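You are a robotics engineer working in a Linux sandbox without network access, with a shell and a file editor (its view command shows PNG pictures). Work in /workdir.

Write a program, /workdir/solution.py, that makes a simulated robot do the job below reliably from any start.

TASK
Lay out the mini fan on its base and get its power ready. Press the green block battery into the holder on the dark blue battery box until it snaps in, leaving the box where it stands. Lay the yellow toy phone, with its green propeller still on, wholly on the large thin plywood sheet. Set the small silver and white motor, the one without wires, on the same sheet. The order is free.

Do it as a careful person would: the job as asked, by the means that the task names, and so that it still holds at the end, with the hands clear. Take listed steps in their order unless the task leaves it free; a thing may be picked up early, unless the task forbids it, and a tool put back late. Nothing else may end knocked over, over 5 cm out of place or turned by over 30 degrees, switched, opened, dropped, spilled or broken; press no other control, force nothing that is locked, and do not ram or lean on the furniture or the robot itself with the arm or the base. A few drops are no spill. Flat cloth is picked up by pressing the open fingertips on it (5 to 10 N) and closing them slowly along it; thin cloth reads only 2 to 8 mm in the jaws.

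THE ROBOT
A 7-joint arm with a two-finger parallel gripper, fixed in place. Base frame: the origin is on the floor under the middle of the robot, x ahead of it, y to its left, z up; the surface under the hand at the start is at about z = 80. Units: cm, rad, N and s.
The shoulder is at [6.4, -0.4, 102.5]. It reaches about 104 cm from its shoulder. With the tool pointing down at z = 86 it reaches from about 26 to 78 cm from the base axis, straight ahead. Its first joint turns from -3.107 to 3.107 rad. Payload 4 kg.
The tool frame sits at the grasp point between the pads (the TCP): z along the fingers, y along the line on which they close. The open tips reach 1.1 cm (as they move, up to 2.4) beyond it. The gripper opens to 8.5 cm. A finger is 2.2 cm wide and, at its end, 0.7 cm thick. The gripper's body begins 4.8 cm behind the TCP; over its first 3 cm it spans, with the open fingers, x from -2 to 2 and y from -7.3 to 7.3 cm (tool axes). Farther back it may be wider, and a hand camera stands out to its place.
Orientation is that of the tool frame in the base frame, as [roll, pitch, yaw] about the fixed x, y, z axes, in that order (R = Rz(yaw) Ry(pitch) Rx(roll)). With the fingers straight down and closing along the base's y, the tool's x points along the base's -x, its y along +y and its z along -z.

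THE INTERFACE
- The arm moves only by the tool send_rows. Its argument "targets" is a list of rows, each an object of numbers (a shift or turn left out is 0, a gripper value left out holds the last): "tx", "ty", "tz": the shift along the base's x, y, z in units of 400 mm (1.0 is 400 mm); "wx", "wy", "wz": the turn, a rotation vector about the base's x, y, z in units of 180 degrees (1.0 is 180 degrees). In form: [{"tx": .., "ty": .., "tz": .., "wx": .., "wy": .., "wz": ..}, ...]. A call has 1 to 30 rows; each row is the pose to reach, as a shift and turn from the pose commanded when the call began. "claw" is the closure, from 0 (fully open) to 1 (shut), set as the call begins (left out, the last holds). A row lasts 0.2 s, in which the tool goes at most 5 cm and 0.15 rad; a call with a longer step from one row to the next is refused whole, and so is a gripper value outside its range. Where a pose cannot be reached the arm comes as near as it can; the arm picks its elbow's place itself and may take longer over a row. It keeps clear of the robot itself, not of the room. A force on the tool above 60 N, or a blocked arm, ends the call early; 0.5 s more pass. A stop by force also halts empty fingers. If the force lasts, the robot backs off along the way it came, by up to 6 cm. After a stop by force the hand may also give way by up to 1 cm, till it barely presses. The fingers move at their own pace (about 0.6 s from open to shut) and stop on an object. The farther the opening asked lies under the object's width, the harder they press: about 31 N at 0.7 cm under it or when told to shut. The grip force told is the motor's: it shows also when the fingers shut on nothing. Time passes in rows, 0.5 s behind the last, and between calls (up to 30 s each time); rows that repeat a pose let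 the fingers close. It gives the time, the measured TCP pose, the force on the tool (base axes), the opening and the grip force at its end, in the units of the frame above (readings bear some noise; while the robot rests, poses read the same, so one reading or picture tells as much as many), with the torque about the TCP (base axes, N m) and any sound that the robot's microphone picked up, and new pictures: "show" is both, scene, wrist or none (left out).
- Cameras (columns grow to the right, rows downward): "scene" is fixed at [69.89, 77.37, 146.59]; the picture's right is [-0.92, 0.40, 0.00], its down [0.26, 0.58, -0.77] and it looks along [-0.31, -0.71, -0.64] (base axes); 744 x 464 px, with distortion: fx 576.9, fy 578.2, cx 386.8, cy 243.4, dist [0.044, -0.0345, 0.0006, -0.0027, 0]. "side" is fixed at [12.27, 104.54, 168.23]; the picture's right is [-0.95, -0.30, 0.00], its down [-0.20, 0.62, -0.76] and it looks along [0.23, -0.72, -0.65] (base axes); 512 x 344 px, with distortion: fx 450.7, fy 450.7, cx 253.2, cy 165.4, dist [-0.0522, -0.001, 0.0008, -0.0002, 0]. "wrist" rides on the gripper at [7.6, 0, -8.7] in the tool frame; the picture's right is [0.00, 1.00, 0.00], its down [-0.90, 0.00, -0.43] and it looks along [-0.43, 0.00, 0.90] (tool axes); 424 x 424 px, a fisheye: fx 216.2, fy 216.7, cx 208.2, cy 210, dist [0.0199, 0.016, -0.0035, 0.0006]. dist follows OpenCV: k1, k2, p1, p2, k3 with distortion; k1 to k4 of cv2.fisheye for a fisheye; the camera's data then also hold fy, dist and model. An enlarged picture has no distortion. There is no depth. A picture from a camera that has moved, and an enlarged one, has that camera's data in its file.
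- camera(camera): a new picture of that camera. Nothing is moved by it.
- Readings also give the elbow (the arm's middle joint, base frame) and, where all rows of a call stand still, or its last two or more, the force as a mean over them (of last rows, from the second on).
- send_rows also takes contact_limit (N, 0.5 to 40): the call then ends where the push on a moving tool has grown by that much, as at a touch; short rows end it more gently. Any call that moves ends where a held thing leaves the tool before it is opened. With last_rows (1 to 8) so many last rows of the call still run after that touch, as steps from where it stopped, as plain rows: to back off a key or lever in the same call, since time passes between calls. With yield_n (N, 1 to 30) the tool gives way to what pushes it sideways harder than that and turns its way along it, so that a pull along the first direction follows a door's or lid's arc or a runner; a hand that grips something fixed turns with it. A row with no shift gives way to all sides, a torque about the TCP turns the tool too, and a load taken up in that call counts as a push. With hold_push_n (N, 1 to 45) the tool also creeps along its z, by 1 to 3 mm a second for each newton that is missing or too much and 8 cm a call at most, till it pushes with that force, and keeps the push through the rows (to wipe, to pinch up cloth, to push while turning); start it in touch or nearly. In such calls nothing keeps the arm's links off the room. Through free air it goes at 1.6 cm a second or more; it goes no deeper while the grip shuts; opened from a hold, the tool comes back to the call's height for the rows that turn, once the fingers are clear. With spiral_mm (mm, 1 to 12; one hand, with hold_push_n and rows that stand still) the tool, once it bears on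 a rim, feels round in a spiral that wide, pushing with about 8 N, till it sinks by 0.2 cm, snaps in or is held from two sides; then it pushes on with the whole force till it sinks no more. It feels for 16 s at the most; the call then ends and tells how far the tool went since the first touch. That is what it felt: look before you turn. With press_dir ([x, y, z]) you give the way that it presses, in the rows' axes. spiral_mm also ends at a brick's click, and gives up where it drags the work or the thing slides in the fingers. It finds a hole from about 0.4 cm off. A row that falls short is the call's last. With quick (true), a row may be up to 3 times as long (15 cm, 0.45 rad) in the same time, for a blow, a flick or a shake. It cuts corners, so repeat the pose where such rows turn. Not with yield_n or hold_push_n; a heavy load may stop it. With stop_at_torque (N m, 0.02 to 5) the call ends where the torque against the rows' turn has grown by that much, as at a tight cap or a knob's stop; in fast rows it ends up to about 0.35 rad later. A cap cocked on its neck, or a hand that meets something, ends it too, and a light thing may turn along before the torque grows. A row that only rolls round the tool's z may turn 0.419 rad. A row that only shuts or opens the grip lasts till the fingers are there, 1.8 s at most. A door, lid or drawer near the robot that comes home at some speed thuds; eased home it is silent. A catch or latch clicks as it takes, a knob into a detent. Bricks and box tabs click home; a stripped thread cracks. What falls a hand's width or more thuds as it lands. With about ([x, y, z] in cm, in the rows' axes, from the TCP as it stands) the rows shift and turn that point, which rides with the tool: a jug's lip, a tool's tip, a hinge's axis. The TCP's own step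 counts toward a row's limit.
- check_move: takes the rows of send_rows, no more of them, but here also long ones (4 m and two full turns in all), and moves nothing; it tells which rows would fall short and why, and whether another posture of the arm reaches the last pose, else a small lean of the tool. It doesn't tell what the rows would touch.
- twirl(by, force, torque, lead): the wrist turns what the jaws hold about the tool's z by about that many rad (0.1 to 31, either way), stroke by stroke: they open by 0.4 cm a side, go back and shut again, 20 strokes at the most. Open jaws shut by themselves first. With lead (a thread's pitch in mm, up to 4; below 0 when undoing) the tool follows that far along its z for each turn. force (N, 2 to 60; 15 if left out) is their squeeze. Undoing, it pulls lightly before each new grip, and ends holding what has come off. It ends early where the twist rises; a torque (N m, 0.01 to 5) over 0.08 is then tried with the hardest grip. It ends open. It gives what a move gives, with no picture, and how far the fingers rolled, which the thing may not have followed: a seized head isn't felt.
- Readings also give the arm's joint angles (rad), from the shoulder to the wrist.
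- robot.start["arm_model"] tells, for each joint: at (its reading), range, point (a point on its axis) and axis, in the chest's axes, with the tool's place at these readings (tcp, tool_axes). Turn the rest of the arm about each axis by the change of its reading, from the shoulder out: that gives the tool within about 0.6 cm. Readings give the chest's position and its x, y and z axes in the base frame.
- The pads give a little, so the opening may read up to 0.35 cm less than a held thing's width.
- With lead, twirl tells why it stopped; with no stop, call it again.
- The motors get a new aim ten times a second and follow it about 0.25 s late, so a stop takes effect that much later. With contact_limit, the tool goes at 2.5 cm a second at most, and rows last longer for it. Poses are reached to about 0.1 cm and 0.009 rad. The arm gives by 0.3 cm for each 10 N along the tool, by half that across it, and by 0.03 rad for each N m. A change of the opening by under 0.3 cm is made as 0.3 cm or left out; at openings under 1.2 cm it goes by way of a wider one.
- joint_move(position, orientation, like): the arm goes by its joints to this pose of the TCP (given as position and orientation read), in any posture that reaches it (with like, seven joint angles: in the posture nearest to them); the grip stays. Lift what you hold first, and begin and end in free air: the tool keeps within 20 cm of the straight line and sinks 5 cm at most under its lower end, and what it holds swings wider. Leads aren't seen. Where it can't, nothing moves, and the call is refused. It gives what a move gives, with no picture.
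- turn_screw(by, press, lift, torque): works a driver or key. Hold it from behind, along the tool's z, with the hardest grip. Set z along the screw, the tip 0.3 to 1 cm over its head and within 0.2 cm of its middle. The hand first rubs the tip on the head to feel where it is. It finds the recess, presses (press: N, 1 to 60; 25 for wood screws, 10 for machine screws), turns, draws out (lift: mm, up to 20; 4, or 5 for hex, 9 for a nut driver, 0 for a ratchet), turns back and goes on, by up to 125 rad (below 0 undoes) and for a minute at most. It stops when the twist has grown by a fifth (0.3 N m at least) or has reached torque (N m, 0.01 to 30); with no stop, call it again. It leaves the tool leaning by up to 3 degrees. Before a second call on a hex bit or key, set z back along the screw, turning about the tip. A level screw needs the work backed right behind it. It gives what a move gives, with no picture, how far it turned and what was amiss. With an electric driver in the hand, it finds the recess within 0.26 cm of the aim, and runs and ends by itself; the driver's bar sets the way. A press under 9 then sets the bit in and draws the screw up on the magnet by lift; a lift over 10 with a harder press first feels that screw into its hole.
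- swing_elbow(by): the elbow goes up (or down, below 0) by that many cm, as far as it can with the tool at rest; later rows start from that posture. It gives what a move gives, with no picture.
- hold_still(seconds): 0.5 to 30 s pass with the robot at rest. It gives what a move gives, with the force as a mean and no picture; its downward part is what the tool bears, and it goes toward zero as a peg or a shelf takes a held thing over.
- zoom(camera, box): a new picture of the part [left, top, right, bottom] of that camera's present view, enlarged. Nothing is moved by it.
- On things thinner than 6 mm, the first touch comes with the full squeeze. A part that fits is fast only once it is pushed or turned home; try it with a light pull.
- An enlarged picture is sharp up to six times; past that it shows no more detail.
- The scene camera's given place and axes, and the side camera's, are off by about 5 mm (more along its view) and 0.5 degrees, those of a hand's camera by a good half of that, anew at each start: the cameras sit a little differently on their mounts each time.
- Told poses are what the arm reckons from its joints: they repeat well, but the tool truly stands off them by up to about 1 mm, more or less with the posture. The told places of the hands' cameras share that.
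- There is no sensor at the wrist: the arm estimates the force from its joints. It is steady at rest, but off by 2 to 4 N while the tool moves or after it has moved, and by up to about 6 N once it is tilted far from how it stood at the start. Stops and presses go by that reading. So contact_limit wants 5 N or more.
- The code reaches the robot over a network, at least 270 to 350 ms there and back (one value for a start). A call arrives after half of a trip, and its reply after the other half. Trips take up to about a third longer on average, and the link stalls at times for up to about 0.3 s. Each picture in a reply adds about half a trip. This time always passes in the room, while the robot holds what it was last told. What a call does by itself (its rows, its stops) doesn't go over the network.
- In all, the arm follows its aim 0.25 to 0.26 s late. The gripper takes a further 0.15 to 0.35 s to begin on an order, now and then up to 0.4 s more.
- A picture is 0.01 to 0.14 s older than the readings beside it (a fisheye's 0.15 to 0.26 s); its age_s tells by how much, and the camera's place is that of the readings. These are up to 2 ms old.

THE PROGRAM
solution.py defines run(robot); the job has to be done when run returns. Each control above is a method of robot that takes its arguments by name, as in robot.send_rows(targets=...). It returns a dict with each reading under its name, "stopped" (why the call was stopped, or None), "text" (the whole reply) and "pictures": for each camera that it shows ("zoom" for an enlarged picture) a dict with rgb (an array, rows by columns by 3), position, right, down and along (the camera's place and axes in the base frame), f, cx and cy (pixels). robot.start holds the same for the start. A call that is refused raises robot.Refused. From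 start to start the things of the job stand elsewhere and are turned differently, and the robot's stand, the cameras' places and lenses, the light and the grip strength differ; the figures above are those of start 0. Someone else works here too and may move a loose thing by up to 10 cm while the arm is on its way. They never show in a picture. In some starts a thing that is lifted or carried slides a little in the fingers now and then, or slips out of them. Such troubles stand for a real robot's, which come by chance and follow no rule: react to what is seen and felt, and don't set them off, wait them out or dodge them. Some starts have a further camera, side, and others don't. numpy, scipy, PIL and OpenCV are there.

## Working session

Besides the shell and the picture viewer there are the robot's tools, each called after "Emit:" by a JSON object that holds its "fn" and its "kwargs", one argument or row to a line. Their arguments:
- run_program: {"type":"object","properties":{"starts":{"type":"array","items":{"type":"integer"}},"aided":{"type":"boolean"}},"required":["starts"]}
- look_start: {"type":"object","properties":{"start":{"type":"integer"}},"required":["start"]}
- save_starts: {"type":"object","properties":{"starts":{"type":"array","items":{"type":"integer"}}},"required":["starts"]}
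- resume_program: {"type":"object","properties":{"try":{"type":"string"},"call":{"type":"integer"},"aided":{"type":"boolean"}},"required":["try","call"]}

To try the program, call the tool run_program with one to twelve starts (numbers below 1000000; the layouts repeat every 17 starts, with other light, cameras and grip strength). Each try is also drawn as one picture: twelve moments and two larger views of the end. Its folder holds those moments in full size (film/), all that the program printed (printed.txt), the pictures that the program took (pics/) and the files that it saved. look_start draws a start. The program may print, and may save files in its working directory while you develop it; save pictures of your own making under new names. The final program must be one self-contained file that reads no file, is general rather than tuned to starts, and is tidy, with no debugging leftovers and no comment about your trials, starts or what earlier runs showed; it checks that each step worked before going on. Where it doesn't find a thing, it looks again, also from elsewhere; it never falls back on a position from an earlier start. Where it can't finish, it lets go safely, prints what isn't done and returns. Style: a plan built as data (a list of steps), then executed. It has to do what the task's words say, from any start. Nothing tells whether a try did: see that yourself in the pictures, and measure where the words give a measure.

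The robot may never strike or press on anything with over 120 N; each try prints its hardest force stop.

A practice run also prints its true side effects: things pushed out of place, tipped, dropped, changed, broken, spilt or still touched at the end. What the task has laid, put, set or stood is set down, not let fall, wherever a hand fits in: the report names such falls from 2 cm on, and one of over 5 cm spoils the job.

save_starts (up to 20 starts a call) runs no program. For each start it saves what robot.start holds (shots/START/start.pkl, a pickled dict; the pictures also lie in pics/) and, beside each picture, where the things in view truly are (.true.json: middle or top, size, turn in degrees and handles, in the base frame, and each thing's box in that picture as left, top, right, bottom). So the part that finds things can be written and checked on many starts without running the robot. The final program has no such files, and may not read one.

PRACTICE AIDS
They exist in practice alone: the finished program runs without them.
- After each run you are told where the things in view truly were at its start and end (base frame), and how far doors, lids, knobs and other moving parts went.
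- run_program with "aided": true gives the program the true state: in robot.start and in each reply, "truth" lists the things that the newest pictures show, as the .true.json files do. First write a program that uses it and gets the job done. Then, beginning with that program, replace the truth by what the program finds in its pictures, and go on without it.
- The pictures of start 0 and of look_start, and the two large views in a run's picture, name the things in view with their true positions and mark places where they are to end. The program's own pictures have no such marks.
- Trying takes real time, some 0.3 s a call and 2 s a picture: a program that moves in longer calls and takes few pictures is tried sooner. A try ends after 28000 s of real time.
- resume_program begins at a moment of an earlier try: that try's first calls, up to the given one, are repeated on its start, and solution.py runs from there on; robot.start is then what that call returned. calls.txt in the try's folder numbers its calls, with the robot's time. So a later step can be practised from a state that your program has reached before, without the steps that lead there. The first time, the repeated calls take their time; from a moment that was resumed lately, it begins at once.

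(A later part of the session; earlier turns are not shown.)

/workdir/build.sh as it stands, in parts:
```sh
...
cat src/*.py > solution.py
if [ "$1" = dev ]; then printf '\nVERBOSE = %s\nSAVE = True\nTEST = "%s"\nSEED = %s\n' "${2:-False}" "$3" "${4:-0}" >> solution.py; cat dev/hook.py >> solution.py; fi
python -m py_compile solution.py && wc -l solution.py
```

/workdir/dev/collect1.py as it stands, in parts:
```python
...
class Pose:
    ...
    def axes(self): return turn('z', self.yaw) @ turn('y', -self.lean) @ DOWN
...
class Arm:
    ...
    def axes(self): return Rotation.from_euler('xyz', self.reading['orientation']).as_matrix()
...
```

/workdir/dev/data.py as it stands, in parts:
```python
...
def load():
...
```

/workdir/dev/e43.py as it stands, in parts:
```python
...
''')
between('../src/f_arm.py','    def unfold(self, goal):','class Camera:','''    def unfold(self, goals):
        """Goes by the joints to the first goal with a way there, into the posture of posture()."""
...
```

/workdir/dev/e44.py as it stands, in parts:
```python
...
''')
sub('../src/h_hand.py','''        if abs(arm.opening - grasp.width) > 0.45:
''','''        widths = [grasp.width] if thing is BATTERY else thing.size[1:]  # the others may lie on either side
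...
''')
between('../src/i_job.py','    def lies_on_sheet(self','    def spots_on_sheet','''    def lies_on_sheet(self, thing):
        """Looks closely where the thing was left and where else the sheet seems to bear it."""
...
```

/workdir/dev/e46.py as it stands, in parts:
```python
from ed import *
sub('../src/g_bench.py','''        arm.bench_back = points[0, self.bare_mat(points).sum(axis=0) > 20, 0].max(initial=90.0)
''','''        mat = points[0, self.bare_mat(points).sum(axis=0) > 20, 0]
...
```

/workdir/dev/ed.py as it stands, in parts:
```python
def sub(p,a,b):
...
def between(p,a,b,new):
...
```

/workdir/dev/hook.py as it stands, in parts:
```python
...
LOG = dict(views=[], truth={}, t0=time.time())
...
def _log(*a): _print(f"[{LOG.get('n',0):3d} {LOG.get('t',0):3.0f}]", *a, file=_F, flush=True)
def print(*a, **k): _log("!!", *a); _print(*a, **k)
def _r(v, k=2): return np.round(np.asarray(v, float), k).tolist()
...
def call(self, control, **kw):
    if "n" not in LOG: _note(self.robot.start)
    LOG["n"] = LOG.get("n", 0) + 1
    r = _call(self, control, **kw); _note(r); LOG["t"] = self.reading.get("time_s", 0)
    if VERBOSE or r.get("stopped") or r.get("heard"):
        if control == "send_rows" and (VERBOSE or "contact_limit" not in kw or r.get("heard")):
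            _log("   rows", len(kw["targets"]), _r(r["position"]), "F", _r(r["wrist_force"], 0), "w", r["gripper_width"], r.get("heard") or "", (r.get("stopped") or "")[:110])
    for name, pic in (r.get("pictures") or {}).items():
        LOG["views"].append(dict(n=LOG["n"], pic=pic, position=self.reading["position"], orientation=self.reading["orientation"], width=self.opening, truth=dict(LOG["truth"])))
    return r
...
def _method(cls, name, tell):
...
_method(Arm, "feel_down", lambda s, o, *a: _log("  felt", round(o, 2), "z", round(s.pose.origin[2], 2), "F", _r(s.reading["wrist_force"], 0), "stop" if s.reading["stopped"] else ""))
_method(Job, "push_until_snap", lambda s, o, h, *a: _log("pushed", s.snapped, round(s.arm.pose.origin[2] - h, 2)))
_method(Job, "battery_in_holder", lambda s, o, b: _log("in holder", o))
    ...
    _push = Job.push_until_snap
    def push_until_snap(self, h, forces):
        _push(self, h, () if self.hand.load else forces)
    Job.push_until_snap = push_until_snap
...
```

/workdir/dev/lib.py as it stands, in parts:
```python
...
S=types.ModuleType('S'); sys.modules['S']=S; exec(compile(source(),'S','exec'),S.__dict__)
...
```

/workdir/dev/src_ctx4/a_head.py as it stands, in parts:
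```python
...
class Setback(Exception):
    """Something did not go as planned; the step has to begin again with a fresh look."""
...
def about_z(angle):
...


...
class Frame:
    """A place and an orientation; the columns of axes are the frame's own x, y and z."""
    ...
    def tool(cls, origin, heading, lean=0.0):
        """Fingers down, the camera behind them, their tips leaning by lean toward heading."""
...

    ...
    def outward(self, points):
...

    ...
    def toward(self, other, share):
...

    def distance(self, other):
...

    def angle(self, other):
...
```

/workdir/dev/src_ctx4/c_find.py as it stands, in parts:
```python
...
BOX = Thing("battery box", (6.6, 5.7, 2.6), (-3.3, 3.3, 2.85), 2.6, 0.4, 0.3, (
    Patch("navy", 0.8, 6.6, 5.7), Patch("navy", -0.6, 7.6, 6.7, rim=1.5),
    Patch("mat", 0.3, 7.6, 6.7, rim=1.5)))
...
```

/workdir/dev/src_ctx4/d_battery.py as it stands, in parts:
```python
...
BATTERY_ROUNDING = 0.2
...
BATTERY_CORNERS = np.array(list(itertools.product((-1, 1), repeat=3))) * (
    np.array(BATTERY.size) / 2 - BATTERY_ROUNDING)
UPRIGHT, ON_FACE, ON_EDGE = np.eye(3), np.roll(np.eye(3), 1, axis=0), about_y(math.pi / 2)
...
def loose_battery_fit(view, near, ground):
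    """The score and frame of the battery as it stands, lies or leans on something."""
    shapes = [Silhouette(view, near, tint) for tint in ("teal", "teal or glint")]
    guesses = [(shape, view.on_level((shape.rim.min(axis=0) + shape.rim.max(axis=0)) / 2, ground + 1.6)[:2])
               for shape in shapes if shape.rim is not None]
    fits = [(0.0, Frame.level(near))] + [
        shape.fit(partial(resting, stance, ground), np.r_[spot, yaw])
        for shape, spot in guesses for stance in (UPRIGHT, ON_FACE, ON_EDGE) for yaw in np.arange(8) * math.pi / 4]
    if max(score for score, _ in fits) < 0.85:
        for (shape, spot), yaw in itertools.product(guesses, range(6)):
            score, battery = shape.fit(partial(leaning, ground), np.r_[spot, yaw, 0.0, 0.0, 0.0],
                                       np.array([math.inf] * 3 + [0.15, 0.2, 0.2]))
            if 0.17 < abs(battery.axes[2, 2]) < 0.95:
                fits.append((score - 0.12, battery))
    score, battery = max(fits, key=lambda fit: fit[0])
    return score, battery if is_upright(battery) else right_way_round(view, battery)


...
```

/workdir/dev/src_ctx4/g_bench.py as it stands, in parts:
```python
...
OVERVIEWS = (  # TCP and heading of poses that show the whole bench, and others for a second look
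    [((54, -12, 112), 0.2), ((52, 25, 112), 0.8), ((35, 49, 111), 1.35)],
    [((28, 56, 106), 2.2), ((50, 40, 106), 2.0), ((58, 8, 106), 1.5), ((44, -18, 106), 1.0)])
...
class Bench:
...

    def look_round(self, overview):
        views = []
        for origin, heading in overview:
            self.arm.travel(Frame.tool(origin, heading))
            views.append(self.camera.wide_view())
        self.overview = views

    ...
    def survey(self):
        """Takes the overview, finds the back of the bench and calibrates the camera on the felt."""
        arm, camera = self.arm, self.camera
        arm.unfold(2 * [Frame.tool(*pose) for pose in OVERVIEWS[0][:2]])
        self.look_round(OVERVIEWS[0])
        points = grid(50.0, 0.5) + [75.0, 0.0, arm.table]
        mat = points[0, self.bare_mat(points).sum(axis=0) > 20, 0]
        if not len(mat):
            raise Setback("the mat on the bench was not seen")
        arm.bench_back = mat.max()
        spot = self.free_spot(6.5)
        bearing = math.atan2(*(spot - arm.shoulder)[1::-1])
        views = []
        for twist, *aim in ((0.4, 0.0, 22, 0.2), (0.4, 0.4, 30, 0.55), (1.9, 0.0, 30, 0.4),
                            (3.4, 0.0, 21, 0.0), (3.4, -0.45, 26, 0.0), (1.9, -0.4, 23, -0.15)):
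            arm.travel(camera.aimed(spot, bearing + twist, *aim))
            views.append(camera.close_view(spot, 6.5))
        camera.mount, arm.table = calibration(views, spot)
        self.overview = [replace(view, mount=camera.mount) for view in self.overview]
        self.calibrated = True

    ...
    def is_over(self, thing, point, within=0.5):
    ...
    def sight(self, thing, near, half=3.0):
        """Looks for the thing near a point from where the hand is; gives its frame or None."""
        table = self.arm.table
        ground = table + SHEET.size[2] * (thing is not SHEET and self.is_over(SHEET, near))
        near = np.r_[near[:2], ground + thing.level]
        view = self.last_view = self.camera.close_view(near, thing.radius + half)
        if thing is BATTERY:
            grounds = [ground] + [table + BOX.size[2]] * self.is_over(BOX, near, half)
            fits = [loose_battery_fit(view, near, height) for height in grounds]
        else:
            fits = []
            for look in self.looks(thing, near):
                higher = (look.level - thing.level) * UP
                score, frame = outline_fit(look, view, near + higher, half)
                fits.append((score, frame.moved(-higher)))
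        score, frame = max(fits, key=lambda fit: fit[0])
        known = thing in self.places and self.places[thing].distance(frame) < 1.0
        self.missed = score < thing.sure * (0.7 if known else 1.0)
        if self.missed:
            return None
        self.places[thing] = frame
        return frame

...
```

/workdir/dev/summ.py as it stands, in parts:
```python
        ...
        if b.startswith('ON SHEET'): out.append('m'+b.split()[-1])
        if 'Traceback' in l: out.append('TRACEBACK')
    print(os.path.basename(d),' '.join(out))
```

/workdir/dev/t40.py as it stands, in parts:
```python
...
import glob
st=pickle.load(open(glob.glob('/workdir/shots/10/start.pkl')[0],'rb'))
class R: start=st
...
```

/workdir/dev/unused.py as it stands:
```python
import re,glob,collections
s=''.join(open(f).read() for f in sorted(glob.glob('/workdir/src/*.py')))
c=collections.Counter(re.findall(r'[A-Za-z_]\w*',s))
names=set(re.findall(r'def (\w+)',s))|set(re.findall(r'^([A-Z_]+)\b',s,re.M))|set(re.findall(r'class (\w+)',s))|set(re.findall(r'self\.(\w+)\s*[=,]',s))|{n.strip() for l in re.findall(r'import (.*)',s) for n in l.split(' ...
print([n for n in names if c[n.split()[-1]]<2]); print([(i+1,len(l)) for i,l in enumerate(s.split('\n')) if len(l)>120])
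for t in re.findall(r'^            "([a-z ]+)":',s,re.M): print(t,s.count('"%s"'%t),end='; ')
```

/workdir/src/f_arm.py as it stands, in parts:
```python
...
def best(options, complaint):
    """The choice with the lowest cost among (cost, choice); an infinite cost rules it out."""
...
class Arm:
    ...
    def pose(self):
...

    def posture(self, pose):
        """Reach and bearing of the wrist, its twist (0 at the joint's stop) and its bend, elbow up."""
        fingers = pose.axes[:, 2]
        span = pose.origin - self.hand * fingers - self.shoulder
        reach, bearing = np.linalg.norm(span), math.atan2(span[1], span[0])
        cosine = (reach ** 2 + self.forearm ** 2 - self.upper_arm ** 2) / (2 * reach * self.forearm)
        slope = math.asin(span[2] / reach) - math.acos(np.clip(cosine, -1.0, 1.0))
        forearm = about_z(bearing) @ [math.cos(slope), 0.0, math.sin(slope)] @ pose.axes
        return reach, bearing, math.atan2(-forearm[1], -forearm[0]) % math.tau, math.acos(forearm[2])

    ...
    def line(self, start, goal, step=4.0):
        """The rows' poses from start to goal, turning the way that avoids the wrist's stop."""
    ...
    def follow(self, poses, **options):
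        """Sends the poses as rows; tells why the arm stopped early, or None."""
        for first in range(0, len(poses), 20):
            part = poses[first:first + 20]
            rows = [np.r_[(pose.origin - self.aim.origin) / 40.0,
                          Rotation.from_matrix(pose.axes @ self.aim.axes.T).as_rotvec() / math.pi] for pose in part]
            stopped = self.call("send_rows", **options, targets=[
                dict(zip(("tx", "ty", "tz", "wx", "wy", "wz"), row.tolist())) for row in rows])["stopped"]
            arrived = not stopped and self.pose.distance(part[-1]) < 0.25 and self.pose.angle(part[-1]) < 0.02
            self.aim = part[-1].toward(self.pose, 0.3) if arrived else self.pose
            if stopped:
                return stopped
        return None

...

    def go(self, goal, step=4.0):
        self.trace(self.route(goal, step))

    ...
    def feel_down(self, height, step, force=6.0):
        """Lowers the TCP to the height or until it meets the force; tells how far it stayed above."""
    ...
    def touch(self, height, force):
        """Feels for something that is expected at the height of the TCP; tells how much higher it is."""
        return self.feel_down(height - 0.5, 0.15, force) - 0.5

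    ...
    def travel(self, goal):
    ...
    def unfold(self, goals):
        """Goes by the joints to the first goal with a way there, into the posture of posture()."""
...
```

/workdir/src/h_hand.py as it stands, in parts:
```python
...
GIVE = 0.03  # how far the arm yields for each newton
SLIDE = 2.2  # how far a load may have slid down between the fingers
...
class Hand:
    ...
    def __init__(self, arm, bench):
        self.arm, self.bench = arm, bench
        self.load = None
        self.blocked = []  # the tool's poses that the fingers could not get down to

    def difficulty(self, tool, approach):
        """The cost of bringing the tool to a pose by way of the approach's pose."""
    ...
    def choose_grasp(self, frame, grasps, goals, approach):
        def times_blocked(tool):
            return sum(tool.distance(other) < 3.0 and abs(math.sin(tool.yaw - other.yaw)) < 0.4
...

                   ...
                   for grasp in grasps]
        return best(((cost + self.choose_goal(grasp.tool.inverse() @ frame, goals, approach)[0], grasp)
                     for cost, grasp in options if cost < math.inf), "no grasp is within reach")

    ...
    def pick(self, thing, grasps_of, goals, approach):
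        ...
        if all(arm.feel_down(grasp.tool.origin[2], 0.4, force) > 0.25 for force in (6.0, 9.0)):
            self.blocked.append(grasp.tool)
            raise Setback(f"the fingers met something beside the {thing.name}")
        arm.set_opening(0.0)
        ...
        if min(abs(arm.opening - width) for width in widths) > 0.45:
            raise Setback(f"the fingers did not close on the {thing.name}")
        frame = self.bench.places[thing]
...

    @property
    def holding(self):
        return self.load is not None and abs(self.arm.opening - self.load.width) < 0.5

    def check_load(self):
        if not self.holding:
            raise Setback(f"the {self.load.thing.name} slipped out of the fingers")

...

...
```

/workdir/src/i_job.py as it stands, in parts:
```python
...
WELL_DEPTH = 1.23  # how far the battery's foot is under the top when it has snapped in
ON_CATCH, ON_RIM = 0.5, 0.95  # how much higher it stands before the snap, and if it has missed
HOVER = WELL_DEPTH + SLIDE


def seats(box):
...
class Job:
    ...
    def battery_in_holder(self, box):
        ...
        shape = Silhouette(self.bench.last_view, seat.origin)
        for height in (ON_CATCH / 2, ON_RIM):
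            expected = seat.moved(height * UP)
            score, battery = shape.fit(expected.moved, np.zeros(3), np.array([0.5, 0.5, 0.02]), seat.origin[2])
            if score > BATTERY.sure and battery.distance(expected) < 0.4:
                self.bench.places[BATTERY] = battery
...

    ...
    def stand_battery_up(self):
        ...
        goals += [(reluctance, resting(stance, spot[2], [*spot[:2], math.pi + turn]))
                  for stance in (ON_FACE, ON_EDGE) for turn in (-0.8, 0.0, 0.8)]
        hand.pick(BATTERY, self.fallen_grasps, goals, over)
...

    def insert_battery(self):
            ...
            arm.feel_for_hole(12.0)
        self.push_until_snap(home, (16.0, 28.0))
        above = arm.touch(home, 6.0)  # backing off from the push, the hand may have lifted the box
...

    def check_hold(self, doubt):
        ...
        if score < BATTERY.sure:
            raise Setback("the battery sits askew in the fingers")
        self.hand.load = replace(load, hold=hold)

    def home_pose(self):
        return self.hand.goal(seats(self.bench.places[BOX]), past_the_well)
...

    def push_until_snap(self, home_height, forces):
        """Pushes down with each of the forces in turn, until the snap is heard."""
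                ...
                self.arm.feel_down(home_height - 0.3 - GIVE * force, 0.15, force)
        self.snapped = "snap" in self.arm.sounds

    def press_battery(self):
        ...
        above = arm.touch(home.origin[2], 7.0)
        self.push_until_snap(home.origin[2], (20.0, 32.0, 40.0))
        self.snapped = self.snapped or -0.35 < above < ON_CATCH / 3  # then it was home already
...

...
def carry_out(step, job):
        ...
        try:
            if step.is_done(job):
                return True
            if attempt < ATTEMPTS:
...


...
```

View /workdir/dev/o.png

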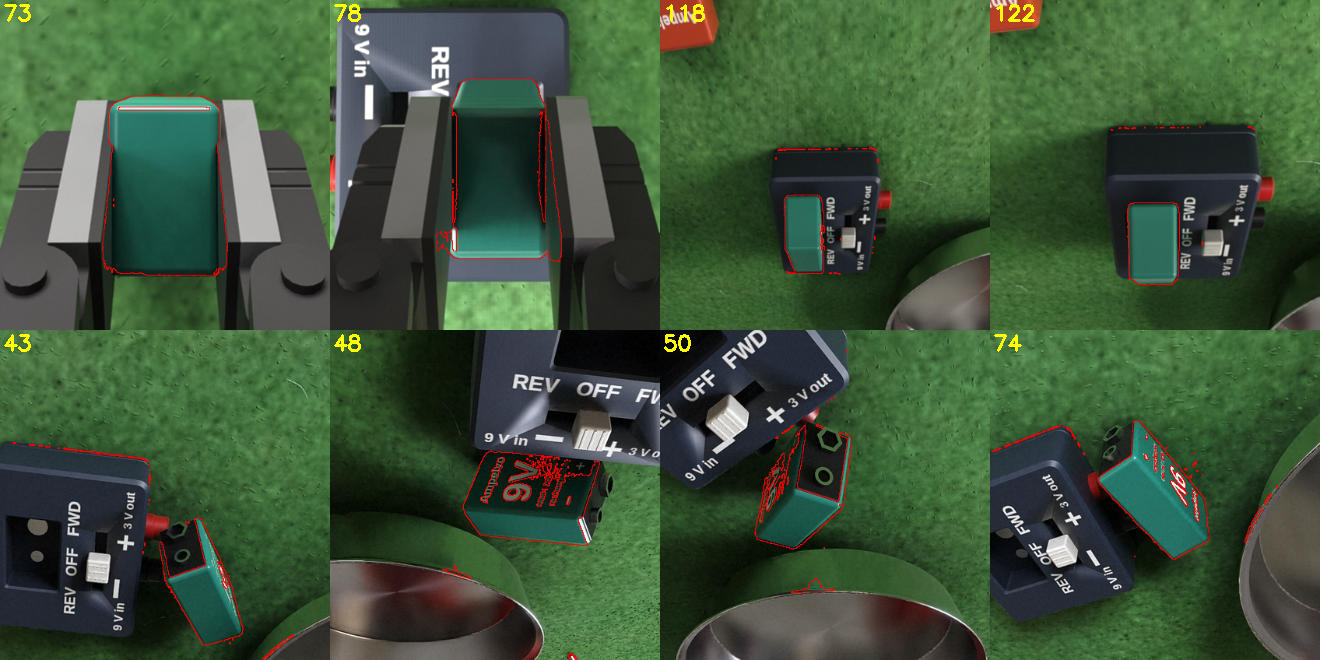

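```bash
cd /workdir && python - <<'E'
import glob,re,ast,numpy as np
n=0
for f in sorted(glob.glob('runs/0[012]*/log.txt')):
    t=open(f).read().split('\n'); lean=None;k=0
    for i,l in enumerate(t):
        if 'PICKED block' in l: lean=re.search(r'lean (\S+)',l)[1]; k=0
        m=re.search(r'held (\S+) (\[.*?\])',l)
        if m:
            k+=1; n+=k==2
            v=np.array(ast.literal_eval(m[2]))
            if np.linalg.norm(v)>0.3:
                nxt=[x[10:].strip() for x in t[i+1:i+9]]
                s=' '.join(('f'+x.split()[1]) if x.startswith('felt') else 'SPIRAL' if x.startswith('SPIRAL') else x[:17] if x.startswith('pushed') else 'SNAP' if 'snap' in x and 'rows' in x else '' for x in nxt)
                print(f[5:18],'check',k,'lean',lean,m[1],m[2],re.sub(' +',' ',s))
print(n)
E
```

```text
010_start8/lo check 2 lean 0.0 0.98 [-0.0, -0.04, 0.36] f1.31 SNAP f1.02 pushed True 0.24 
014_start10/l check 1 lean 0.65 0.76 [1.13, -0.04, -0.85]  f1.19 f1.22 
015_start5/lo check 2 lean -0.17 0.43 [-1.84, 3.24, 10.94]  f0.89 f0.01
016_start28/l check 2 lean 0.0 0.99 [-0.0, 0.01, 0.36]  f1.07 f1.16 SNAP f1.02 pushed True -0.12 
017_start102/ check 2 lean -0.0 0.99 [-0.01, 0.03, 1.0]  f0.99 f1.16 SNAP f1.05 pushed True -0.09 
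019_start112/ check 2 lean -0.52 0.96 [-0.69, 0.04, 1.24]  f1.8 f1.68 SPIRAL SNAP f1.25 pushed True 0.47 f0.97
019_start114/ check 2 lean 0.0 0.98 [0.0, -0.01, 0.44]  f1.11 SNAP f0.89 pushed True 0.39 f0.58 
020_start2004 check 2 lean 0.0 0.98 [0.0, 0.01, 0.55]  f0.77 f0.95 SNAP f0.88 pushed True -0.26 f0.24 
021_start2105 check 2 lean -0.0 0.99 [-0.0, 0.03, 0.35]  f0.67 f0.84 SNAP f0.77 pushed True -0.37 f0.13 
023_start2101 check 2 lean -0.52 0.95 [-1.54, -0.13, 3.36]  f0.02 f0.06 f0.03 pushed False -1.1 f-0.02 
023_start2101 check 2 lean 0.65 0.98 [1.11, 0.05, 1.44]  f1.85 f1.86 SPIRAL f-0.08 f-0.02 pushed False -1.1
023_start2106 check 2 lean 0.0 0.99 [-0.0, 0.05, 0.34]  f1.06 SNAP f0.78 pushed True 0.0 f0.5 
76
```

```bash
cd /workdir && cat > solution.py <<'E'
def run(robot):
    s = robot.start
    print(s["text"][:520])
    print([j["range"] for j in s["arm_model"]["joints"]] if "joints" in s.get("arm_model", {}) else s.get("arm_model", {}).get("range"))
E
sed -n '272,277p' runs/023_start2101/calls.txt; sed 's/Setback in .press the battery into the holder until it snaps in.//' runs/023_start2111/log.txt | grep -v "seat fit\|holder F" | cut -c1-110 | sed -n '11,26p'; sed 's/Setback in .press the battery into the holder until it snaps in.//' runs/023_start2108/log.txt | grep -v "seat fit\|holder F\|box" | cut -c1-90 | sed -n '9,28p'
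```

```text
272 551.3 s send_rows
273 551.7 s zoom
274 557.3 s send_rows
275 559.0 s send_rows
276 560.4 s send_rows
277 561.8 s send_rows
[ 35  58] !! DROP: at 5.7
[ 36  60] !! : the block battery slipped out of the fingers
[ 40  65] fit battery box 0.72 [74.0, 3.7, 82.6] 2.08 
[ 42  68] fit battery 0.84 [63.4, 4.0, 81.9] LYING 
[ 44  71] fit battery 0.83 [63.5, 4.1, 82.2] LYING 
[ 49  84]   felt -0.01 z 84.23 F [-1.0, -2.0, 2.0] 
[ 50  85] PICKED block battery [63.65, 5.97, 84.24] head -1.66 lean 0.51 w 2.6 F 35.2
[ 50  85] goal [41.69, -0.92, 85.16] head -1.9 lean -0.61
[ 51  86] WAY block battery rows 10 bow 0.0 over 0.01 -> 0.01 mid [50.5, 1.9, 88.2] cpu 0.02
[ 54  94]   felt 1.35 z 85.61 F [-0.0, -1.0, 1.0] stop
[ 55  95]   felt 1.35 z 85.61 F [0.0, -1.0, 1.0] stop
[ 60 103] fit battery box 0.72 [74.0, 3.6, 82.6] 2.08 
[ 62 106] fit battery 0.89 [41.0, -3.1, 80.8] LYING 
[ 64 108] fit battery 0.93 [41.0, -3.0, 80.8] LYING 
[ 70 123]   felt 0.03 z 82.83 F [-1.0, -2.0, 2.0] 
[ 71 125] PICKED block battery [40.44, -4.85, 82.83] head 1.23 lean 0.6 w 2.6 F 34.6
[ 33  60] WAY block battery rows 9 bow 6.1 over 0.16 -> 0.09 mid [55.0, 14.6, 89.7] cpu 0.
[ 35  64] !! DROP: at 1.5
[ 36  66] !! : the block battery slipped out of the fingers
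[ 42  72] fit battery 0.91 [65.8, 13.6, 81.4] LYING 
[ 42  72] fit battery 0.73 [65.8, 13.8, 81.3] LYING 
[ 44  74] fit battery 0.94 [65.8, 13.5, 81.4] LYING 
[ 44  74] !! : no grasp is within reach
[ 50  82] fit battery 0.94 [65.8, 13.5, 81.4] LYING 
[ 52  84] fit battery 0.92 [65.8, 13.5, 81.4] LYING 
[ 52  84] !! : no grasp is within reach
[ 58  91] fit battery 0.93 [65.8, 13.6, 81.4] LYING 
[ 60  93] fit battery 0.94 [65.8, 13.5, 81.4] LYING 
[ 62  98] fit battery 0.93 [65.8, 13.5, 81.4] LYING 
[ 64 100] fit battery 0.96 [65.8, 13.5, 81.4] LYING 
[ 67 106]   felt 0.0 z 82.79 F [-3.0, -0.0, 1.0] 
[ 68 108] PICKED block battery [66.22, 13.68, 82.79] head -2.67 lean 0.0 w 1.72 F 32.4
[ 68 108] goal [41.67, 0.34, 82.79] head -0.8 lean 0.0
[ 69 109] WAY block battery rows 14 bow 4.2 over 0.07 -> 0.01 mid [50.2, 9.7, 85.8] cpu 0.
[ 72 118]   felt 0.85 z 82.74 F [-1.0, 0.0, 3.0] stop
[ 79 129] fit battery 0.89 [42.0, 0.1, 81.4] LYING 
```

Emit:
{"fn": "resume_program", "kwargs": {
  "try": "023_start2109",
  "call": 288
}}

```text
start 2109: the program ran to its end; ended at 659 s after 0 calls; force stops 0; side effects: battery tipped; black post was changed; picture: runs/024_start2109/film.png
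truly, at the start (base frame, cm): battery box middle [69.6, 1.3, 81.3], turned 147.0 degrees; toy phone bottle middle [51.8, 29.7, 81.0], turned 87.0 degrees; plywood sheet middle [31.1, 52.1, 80.3], turned -140.0 degrees; spare motor middle [37.0, 20.8, 80.8], turned -90.0 degrees; stalked bottle cap middle [52.1, 23.6, 81.0], turned 89.0 degrees; ringed propeller middle [51.9, 21.7, 81.6], turned -90.0 degrees; rechargeable block battery middle [39.0, 8.0, 82.4], turned -90.0 degrees; notched wooden stick middle [59.8, 29.9, 80.9], turned -90.0 degrees
truly, at the end (base frame, cm): battery box middle [69.4, 0.8, 81.3], turned 148.0 degrees; toy phone bottle middle [51.8, 29.7, 81.0], turned 87.0 degrees; plywood sheet middle [31.1, 52.1, 80.3], turned -140.0 degrees; spare motor middle [37.0, 20.8, 80.8], turned -90.0 degrees; white motor lead middle [51.4, 4.8, 80.9]; blue motor lead middle [53.3, 4.4, 80.9]; wired motor middle [52.5, 7.7, 80.8], turned 90.0 degrees; wired motor shaft middle [52.5, 9.6, 80.7], turned to 0.0 degrees (shut 0.0, open 360.0); wood offcut middle [48.0, -14.0, 80.5], turned -75.0 degrees; sawn pine block middle [55.0, -8.5, 81.0], turned 5.0 degrees; ringed propeller middle [51.9, 21.7, 81.6], turned -90.0 degrees; wood offcut middle [46.5, -23.0, 80.5], turned -35.0 degrees; stalked bottle cap middle [52.1, 23.6, 81.0], turned 89.0 degrees; battery box switch middle [70.1, 1.9, 83.0], slid to -0.0 (shut 0.0, open 0.8); wood offcut middle [57.5, -22.0, 80.4], turned 5.0 degrees; rechargeable block battery middle [67.3, -9.5, 80.8], turned -78.0 degrees
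truly, parts that move: battery box switch slides from 0 (shut) to 8 (open) mm: -0 at the start, -0.1 to -0 on the way, -0 at the end; middle right parts cabinet drawer slides from 0 (shut) to 125 (open) mm: 0 at the start, 0 to 0 on the way, 0 at the end; middle second parts cabinet drawer slides from 0 (shut) to 125 (open) mm: 0 at the start, 0 to 0 on the way, 0 at the end; bottom second parts cabinet drawer slides from 0 (shut) to 125 (open) mm: 0 at the start, 0 to 0 on the way, 0 at the end; middle third parts cabinet drawer slides from 0 (shut) to 125 (open) mm: 0 at the start, 0 to 0 on the way, 0 at the end; bottom third parts cabinet drawer slides from 0 (shut) to 125 (open) mm: 0 at the start, 0 to 0 on the way, 0 at the end; top second parts cabinet drawer slides from 0 (shut) to 125 (open) mm: 0 at the start, 0 to 0 on the way, 0 at the end; middle left parts cabinet drawer slides from 0 (shut) to 125 (open) mm: 0 at the start, 0 to 0 on the way, 0 at the end
time_s: 659.1
position: [40.55, 1.16, 91.86]
orientation: [3.142, 0.313, 1.452]
wrist_force: [3.5, 1.2, -0.7]
torque: [-0.32, 0.27, -0.15]
gripper_width: 8.53
gripper_force: 0.0
joint angles: [-0.497, 1.269, -1.881, 1.943, -1.995, -2.049, 3.06]
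elbow: [40.5, -20.3, 115.5]
out of reach, approached as far as the arm can: row 14 (row 14: joint 6, 7 at its end (1 is at the shoulder); short by 0.1 cm and 0.105 rad)
joints allow a turn about the tool's z of: [6.283, 0.0]
chest position: [0.02, -0.02, 102.47]
chest axes: 
[[-3.05433, 3.05433], [-2.19911, 2.19911], [-3.05433, 3.05433], [0.03491, 2.53073], [-3.05433, 3.05433], [-2.04204, 2.04204], [-3.05433, 3.05433]]
```

```bash
cd /workdir && python - <<'E'
import sys,pickle; sys.path.insert(0,'dev')
print([k for k in pickle.load(open('shots/10/start.pkl','rb'))])
from ed import sub, between
# ---- arm
p='src/f_arm.py'
sub(p,'''    def posture(self, pose):''','''    @property
    def strayed(self):
        """Whether the elbow or the wrist has drifted far from the posture that posture() describes."""
        joints = self.reading["joint angles"]
        return abs(joints[2]) > 1.1 or joints[5] < 0.0

    def posture(self, pose):''')
between(p,'            arrived = not stopped and','    def go(self','''            shortfall = max(self.pose.distance(part[-1]), 13.0 * self.pose.angle(part[-1]))
            self.aim = self.pose if stopped or shortfall > 0.25 else part[-1].toward(self.pose, 0.3)
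            if stopped or shortfall > 1.5:
                return stopped or "the arm fell short of its goal"
        return None

    def trace(self, poses):
        """Moves through free air along the poses."""
        stopped = self.follow(poses)
        if stopped:
            raise Setback(stopped)

''')
sub(p,'return self.feel_down(height - 0.5, 0.15, force) - 0.5','return self.feel_down(height - 1.2, 0.15, force) - 1.2')
# ---- bench
p='src/g_bench.py'
sub(p,'''    def look_round(self, overview):''','''    def unfold_arm(self):
        """Brings the empty arm into its usual posture, high over the bench."""
        goals = [Frame.tool(*pose) for pose in OVERVIEWS[0][:2]]
        if self.arm.pose.origin[2] < self.arm.table + 25.0:
            with suppress(Setback):
                self.arm.travel(goals[0])
        self.arm.unfold(2 * goals)

    def look_round(self, overview):''')
sub(p,'''        arm.unfold(2 * [Frame.tool(*pose) for pose in OVERVIEWS[0][:2]])
''','''        self.unfold_arm()
''')
sub(p,'''            grounds = [ground] + [table + BOX.size[2]] * self.is_over(BOX, near, half)
            fits = [loose_battery_fit(view, near, height) for height in grounds]
''','''            fits = [loose_battery_fit(view, near, ground)]
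            if self.is_over(BOX, near, half):
                score, frame = loose_battery_fit(view, near, table + BOX.size[2])
                fits.append((score * self.is_over(BOX, frame.origin, 1.0), frame))
''')
# ---- battery fit: a propped battery has to reach down to the ground
p='src/d_battery.py'
sub(p,'''            if 0.17 < abs(battery.axes[2, 2]) < 0.95:''','''            lowest = battery.outward(BATTERY_CORNERS)[:, 2].min() - BATTERY_ROUNDING
            if 0.17 < abs(battery.axes[2, 2]) < 0.95 and -0.7 < lowest - ground < 1.1:''')
# ---- hand
p='src/h_hand.py'
sub(p,"        self.blocked = []  # the tool's poses that the fingers could not get down to","        self.failed = []  # the tool's poses in grasps that did not work")
between(p,'        def times_blocked(tool):','        return best(((cost + self.choose_goal','''        def failures(tool):
            return sum(tool.distance(other) < 3.0 and tool.angle(other) < 0.7 for other in self.failed)

        options = [(grasp.cost + 4.0 * failures(grasp.tool) + self.difficulty(grasp.tool, self.arm.cleared), grasp)
                   for grasp in grasps]
''')
sub(p,'''            self.blocked.append(grasp.tool)
''','''            self.failed.append(grasp.tool)
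''')
sub(p,'''            raise Setback(f"the fingers did not close on''','''            self.failed.append(grasp.tool)
            raise Setback(f"the fingers did not close on''')
# ---- job
p='src/i_job.py'
sub(p,'HOVER = WELL_DEPTH + SLIDE\n','HOVER = WELL_DEPTH + SLIDE\nFIRM_HOLD = 1.15  # after a longer slide the pads hold too little of the battery to push it home\n')
sub(p,'for height in (ON_CATCH / 2, ON_RIM):','for height in (0.0, ON_CATCH, ON_RIM):')
sub(p,'battery.distance(expected) < 0.4:','battery.distance(expected) < 0.6:')
sub(p,'''                  for stance in (ON_FACE, ON_EDGE) for turn in (-0.8, 0.0, 0.8)]''','''                  for stance in (ON_FACE, ON_EDGE, ON_EDGE @ about_z(math.pi)) for turn in (-0.8, 0.0, 0.8)]''')
sub(p,'self.push_until_snap(home, (16.0, 28.0))','self.push_until_snap((16.0, 28.0))')
sub(p,'''            raise Setback("the battery sits askew in the fingers")
''','''            raise Setback("the battery sits askew in the fingers")
        if hold.distance(load.hold) > FIRM_HOLD:
            raise Setback("the battery has slid in the fingers and needs a new grip")
''')
between(p,'    def push_until_snap(','        self.snapped = "snap"','''    def push_until_snap(self, forces):
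        """From the touch, pushes down with each of the forces in turn, until the snap is heard."""
        lowest = self.arm.pose.origin[2] - ON_CATCH - 0.3
        for force in forces:
            if "snap" not in self.arm.sounds:
                self.arm.feel_down(lowest - GIVE * force, 0.15, force)
''')
sub(p,'self.push_until_snap(home.origin[2], (20.0, 32.0, 40.0))','self.push_until_snap((20.0, 32.0, 40.0))')
sub(p,'''        try:
            if step.is_done(job):''','''        try:
            if job.arm.strayed and job.bench.calibrated:
                job.bench.unfold_arm()
            if step.is_done(job):''')
# ---- hook
p='dev/hook.py'
sub(p,'_method(Job, "push_until_snap", lambda s, o, h, *a: _log("pushed", s.snapped, round(s.arm.pose.origin[2] - h, 2)))','_method(Job, "push_until_snap", lambda s, o, *a: _log("pushed", s.snapped, round(s.arm.pose.origin[2], 2)))\n_method(Bench, "unfold_arm", lambda s, o: _log("UNFOLD", _r(s.arm.reading["joint angles"], 1)))')
sub(p,'''    def push_until_snap(self, h, forces):
        _push(self, h, () if self.hand.load else forces)''','''    def push_until_snap(self, forces):
        _push(self, () if self.hand.load else forces)''')
sub(p,'''    if VERBOSE or r.get("stopped")''','''    LOG.setdefault("joints", []).append(self.reading["joint angles"])
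    if VERBOSE or r.get("stopped")''')
E
sed -n '/def insert_battery/,/def home_pose/p' src/i_job.py; python dev/unused.py | head -2
cat > dev/t42.py <<'E'
from lib import *
import glob
# distribution of the lowest corner for the leaning fits that led to good picks
for f in sorted(glob.glob('/workdir/runs/0[12]*/log.pkl')):
    L=pickle.load(open(f,'rb')); out=[]
    for o in L['views']:
        for x in o.get('fits',[]):
            if x[0]=='loose_battery_fit' and x[2]>0.7 and 0.17<abs(x[4][2,2])<0.95:
                out.append((o['n'],round(x[2],2),round(float(S.Frame(x[3],x[4]).outward(S.BATTERY_CORNERS)[:,2].min()-.2-L.get('table',80)),1)))
    if out: print(f.split('/')[3],out[:5])
E
cd dev && python t42.py | cut -c1-130
```

```text
['stopped', 'text', 'time_s', 'position', 'orientation', 'wrist_force', 'torque', 'gripper_width', 'gripper_force', 'joint angles', 'elbow', 'chest position', 'chest axes', 'pictures', 'arm_model']
    def insert_battery(self):
        arm, bench, hand = self.arm, self.bench, self.hand
        hand.pick(BATTERY, self.upright_grasps, seats(bench.places[BOX]), past_the_well)
        self.check_hold(doubt=(0.5, 0.3, 0.01))
        home = self.aim_battery().origin[2]
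        arm.sounds = ""
        on_rim = all(arm.touch(home, force) > ON_CATCH + 0.1 for force in (7.0, 12.0))
        hand.check_load()
        if on_rim:
            arm.feel_for_hole(12.0)
        self.push_until_snap((16.0, 28.0))
        above = arm.touch(home, 6.0)  # backing off from the push, the hand may have lifted the box
        hand.check_load()
        if not self.snapped and above > (ON_CATCH + ON_RIM) / 2:
            raise Setback("the battery did not find the holder")
        hand.release(gap=0.4)

    def check_hold(self, doubt):
        """Looks how the battery sits in the fingers."""
        load = self.hand.load
        view = self.camera.close_view(self.arm.pose.outward(load.hold.origin) - 1.5 * UP, 3.3)
        score, hold = held_battery_fit(view, load.hold, doubt)
        if score < BATTERY.sure:
            raise Setback("the battery sits askew in the fingers")
        if hold.distance(load.hold) > FIRM_HOLD:
            raise Setback("the battery has slid in the fingers and needs a new grip")
        self.hand.load = replace(load, hold=hold)

    def home_pose(self):
['__matmul__']
[]
013_start10 [(46, 0.73, -1.2), (99, 0.83, 2.7), (101, 0.83, 2.9), (103, 0.85, 2.7), (131, 0.76, 2.5)]
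013_start4 [(44, 0.77, -0.6), (47, 0.71, 0.7), (49, 0.85, 0.2), (51, 0.86, 0.1), (53, 0.85, 0.1)]
014_start10 [(114, 0.79, 2.5), (114, 0.85, 2.7), (116, 0.84, 2.7), (135, 0.79, 2.4), (135, 0.85, 2.8)]
014_start25 [(41, 0.73, 0.7), (43, 0.8, 0.5)]
014_start28 [(41, 0.81, -0.6)]
014_start31 [(78, 0.8, -1.8)]
022_start2101 [(43, 0.78, -0.1), (45, 0.8, 0.5)]
022_start2102 [(42, 0.78, 1.5), (48, 0.72, 0.2)]
023_start2101 [(43, 0.8, -3.1), (94, 0.75, 3.0), (96, 0.77, 2.6), (120, 0.81, -5.0), (122, 0.74, -4.8)]
023_start2102 [(42, 0.75, -0.2)]
023_start2103 [(44, 0.79, 0.2), (46, 0.81, 0.2), (48, 0.75, -0.7)]
023_start2108 [(42, 0.73, -0.8)]
023_start2109 [(50, 0.73, -2.2), (128, 0.79, 0.9), (180, 0.72, -0.2), (196, 0.85, 0.1)]
023_start2111 [(42, 0.84, 0.3), (44, 0.83, 0.5)]
```

```bash
cd /workdir && python - <<'E'
import sys; sys.path.insert(0,'dev')
from ed import sub, between
between('src/f_arm.py','            shortfall = max(','                return stopped or','''            gap, turn = self.pose.distance(part[-1]), self.pose.angle(part[-1])
            arrived = not stopped and gap < 0.25 and turn < 0.02
            self.aim = part[-1].toward(self.pose, 0.3) if arrived else self.pose
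            if stopped or gap > 1.5 or turn > 0.1:
''')
sub('src/h_hand.py','''        def failures(tool):
            return sum(tool.distance(other) < 3.0 and tool.angle(other) < 0.7 for other in self.failed)
''','''        def failures(tool):
            """How often the fingers failed at about this place, closing along the same line."""
            return sum(tool.distance(other) < 3.0 and abs(tool.axes[:, 1] @ other.axes[:, 1]) > 0.9
                       for other in self.failed)
''')
sub('dev/summ.py',"        if 'Traceback'","        if b.startswith('UNFOLD') and i>1: out.append('UNFOLD')\n        if 'Traceback'")
E
python dev/unused.py | head -2; ./build.sh dev False "onbox only" 1
```

```text
['__matmul__']
[]
1562 solution.py
```

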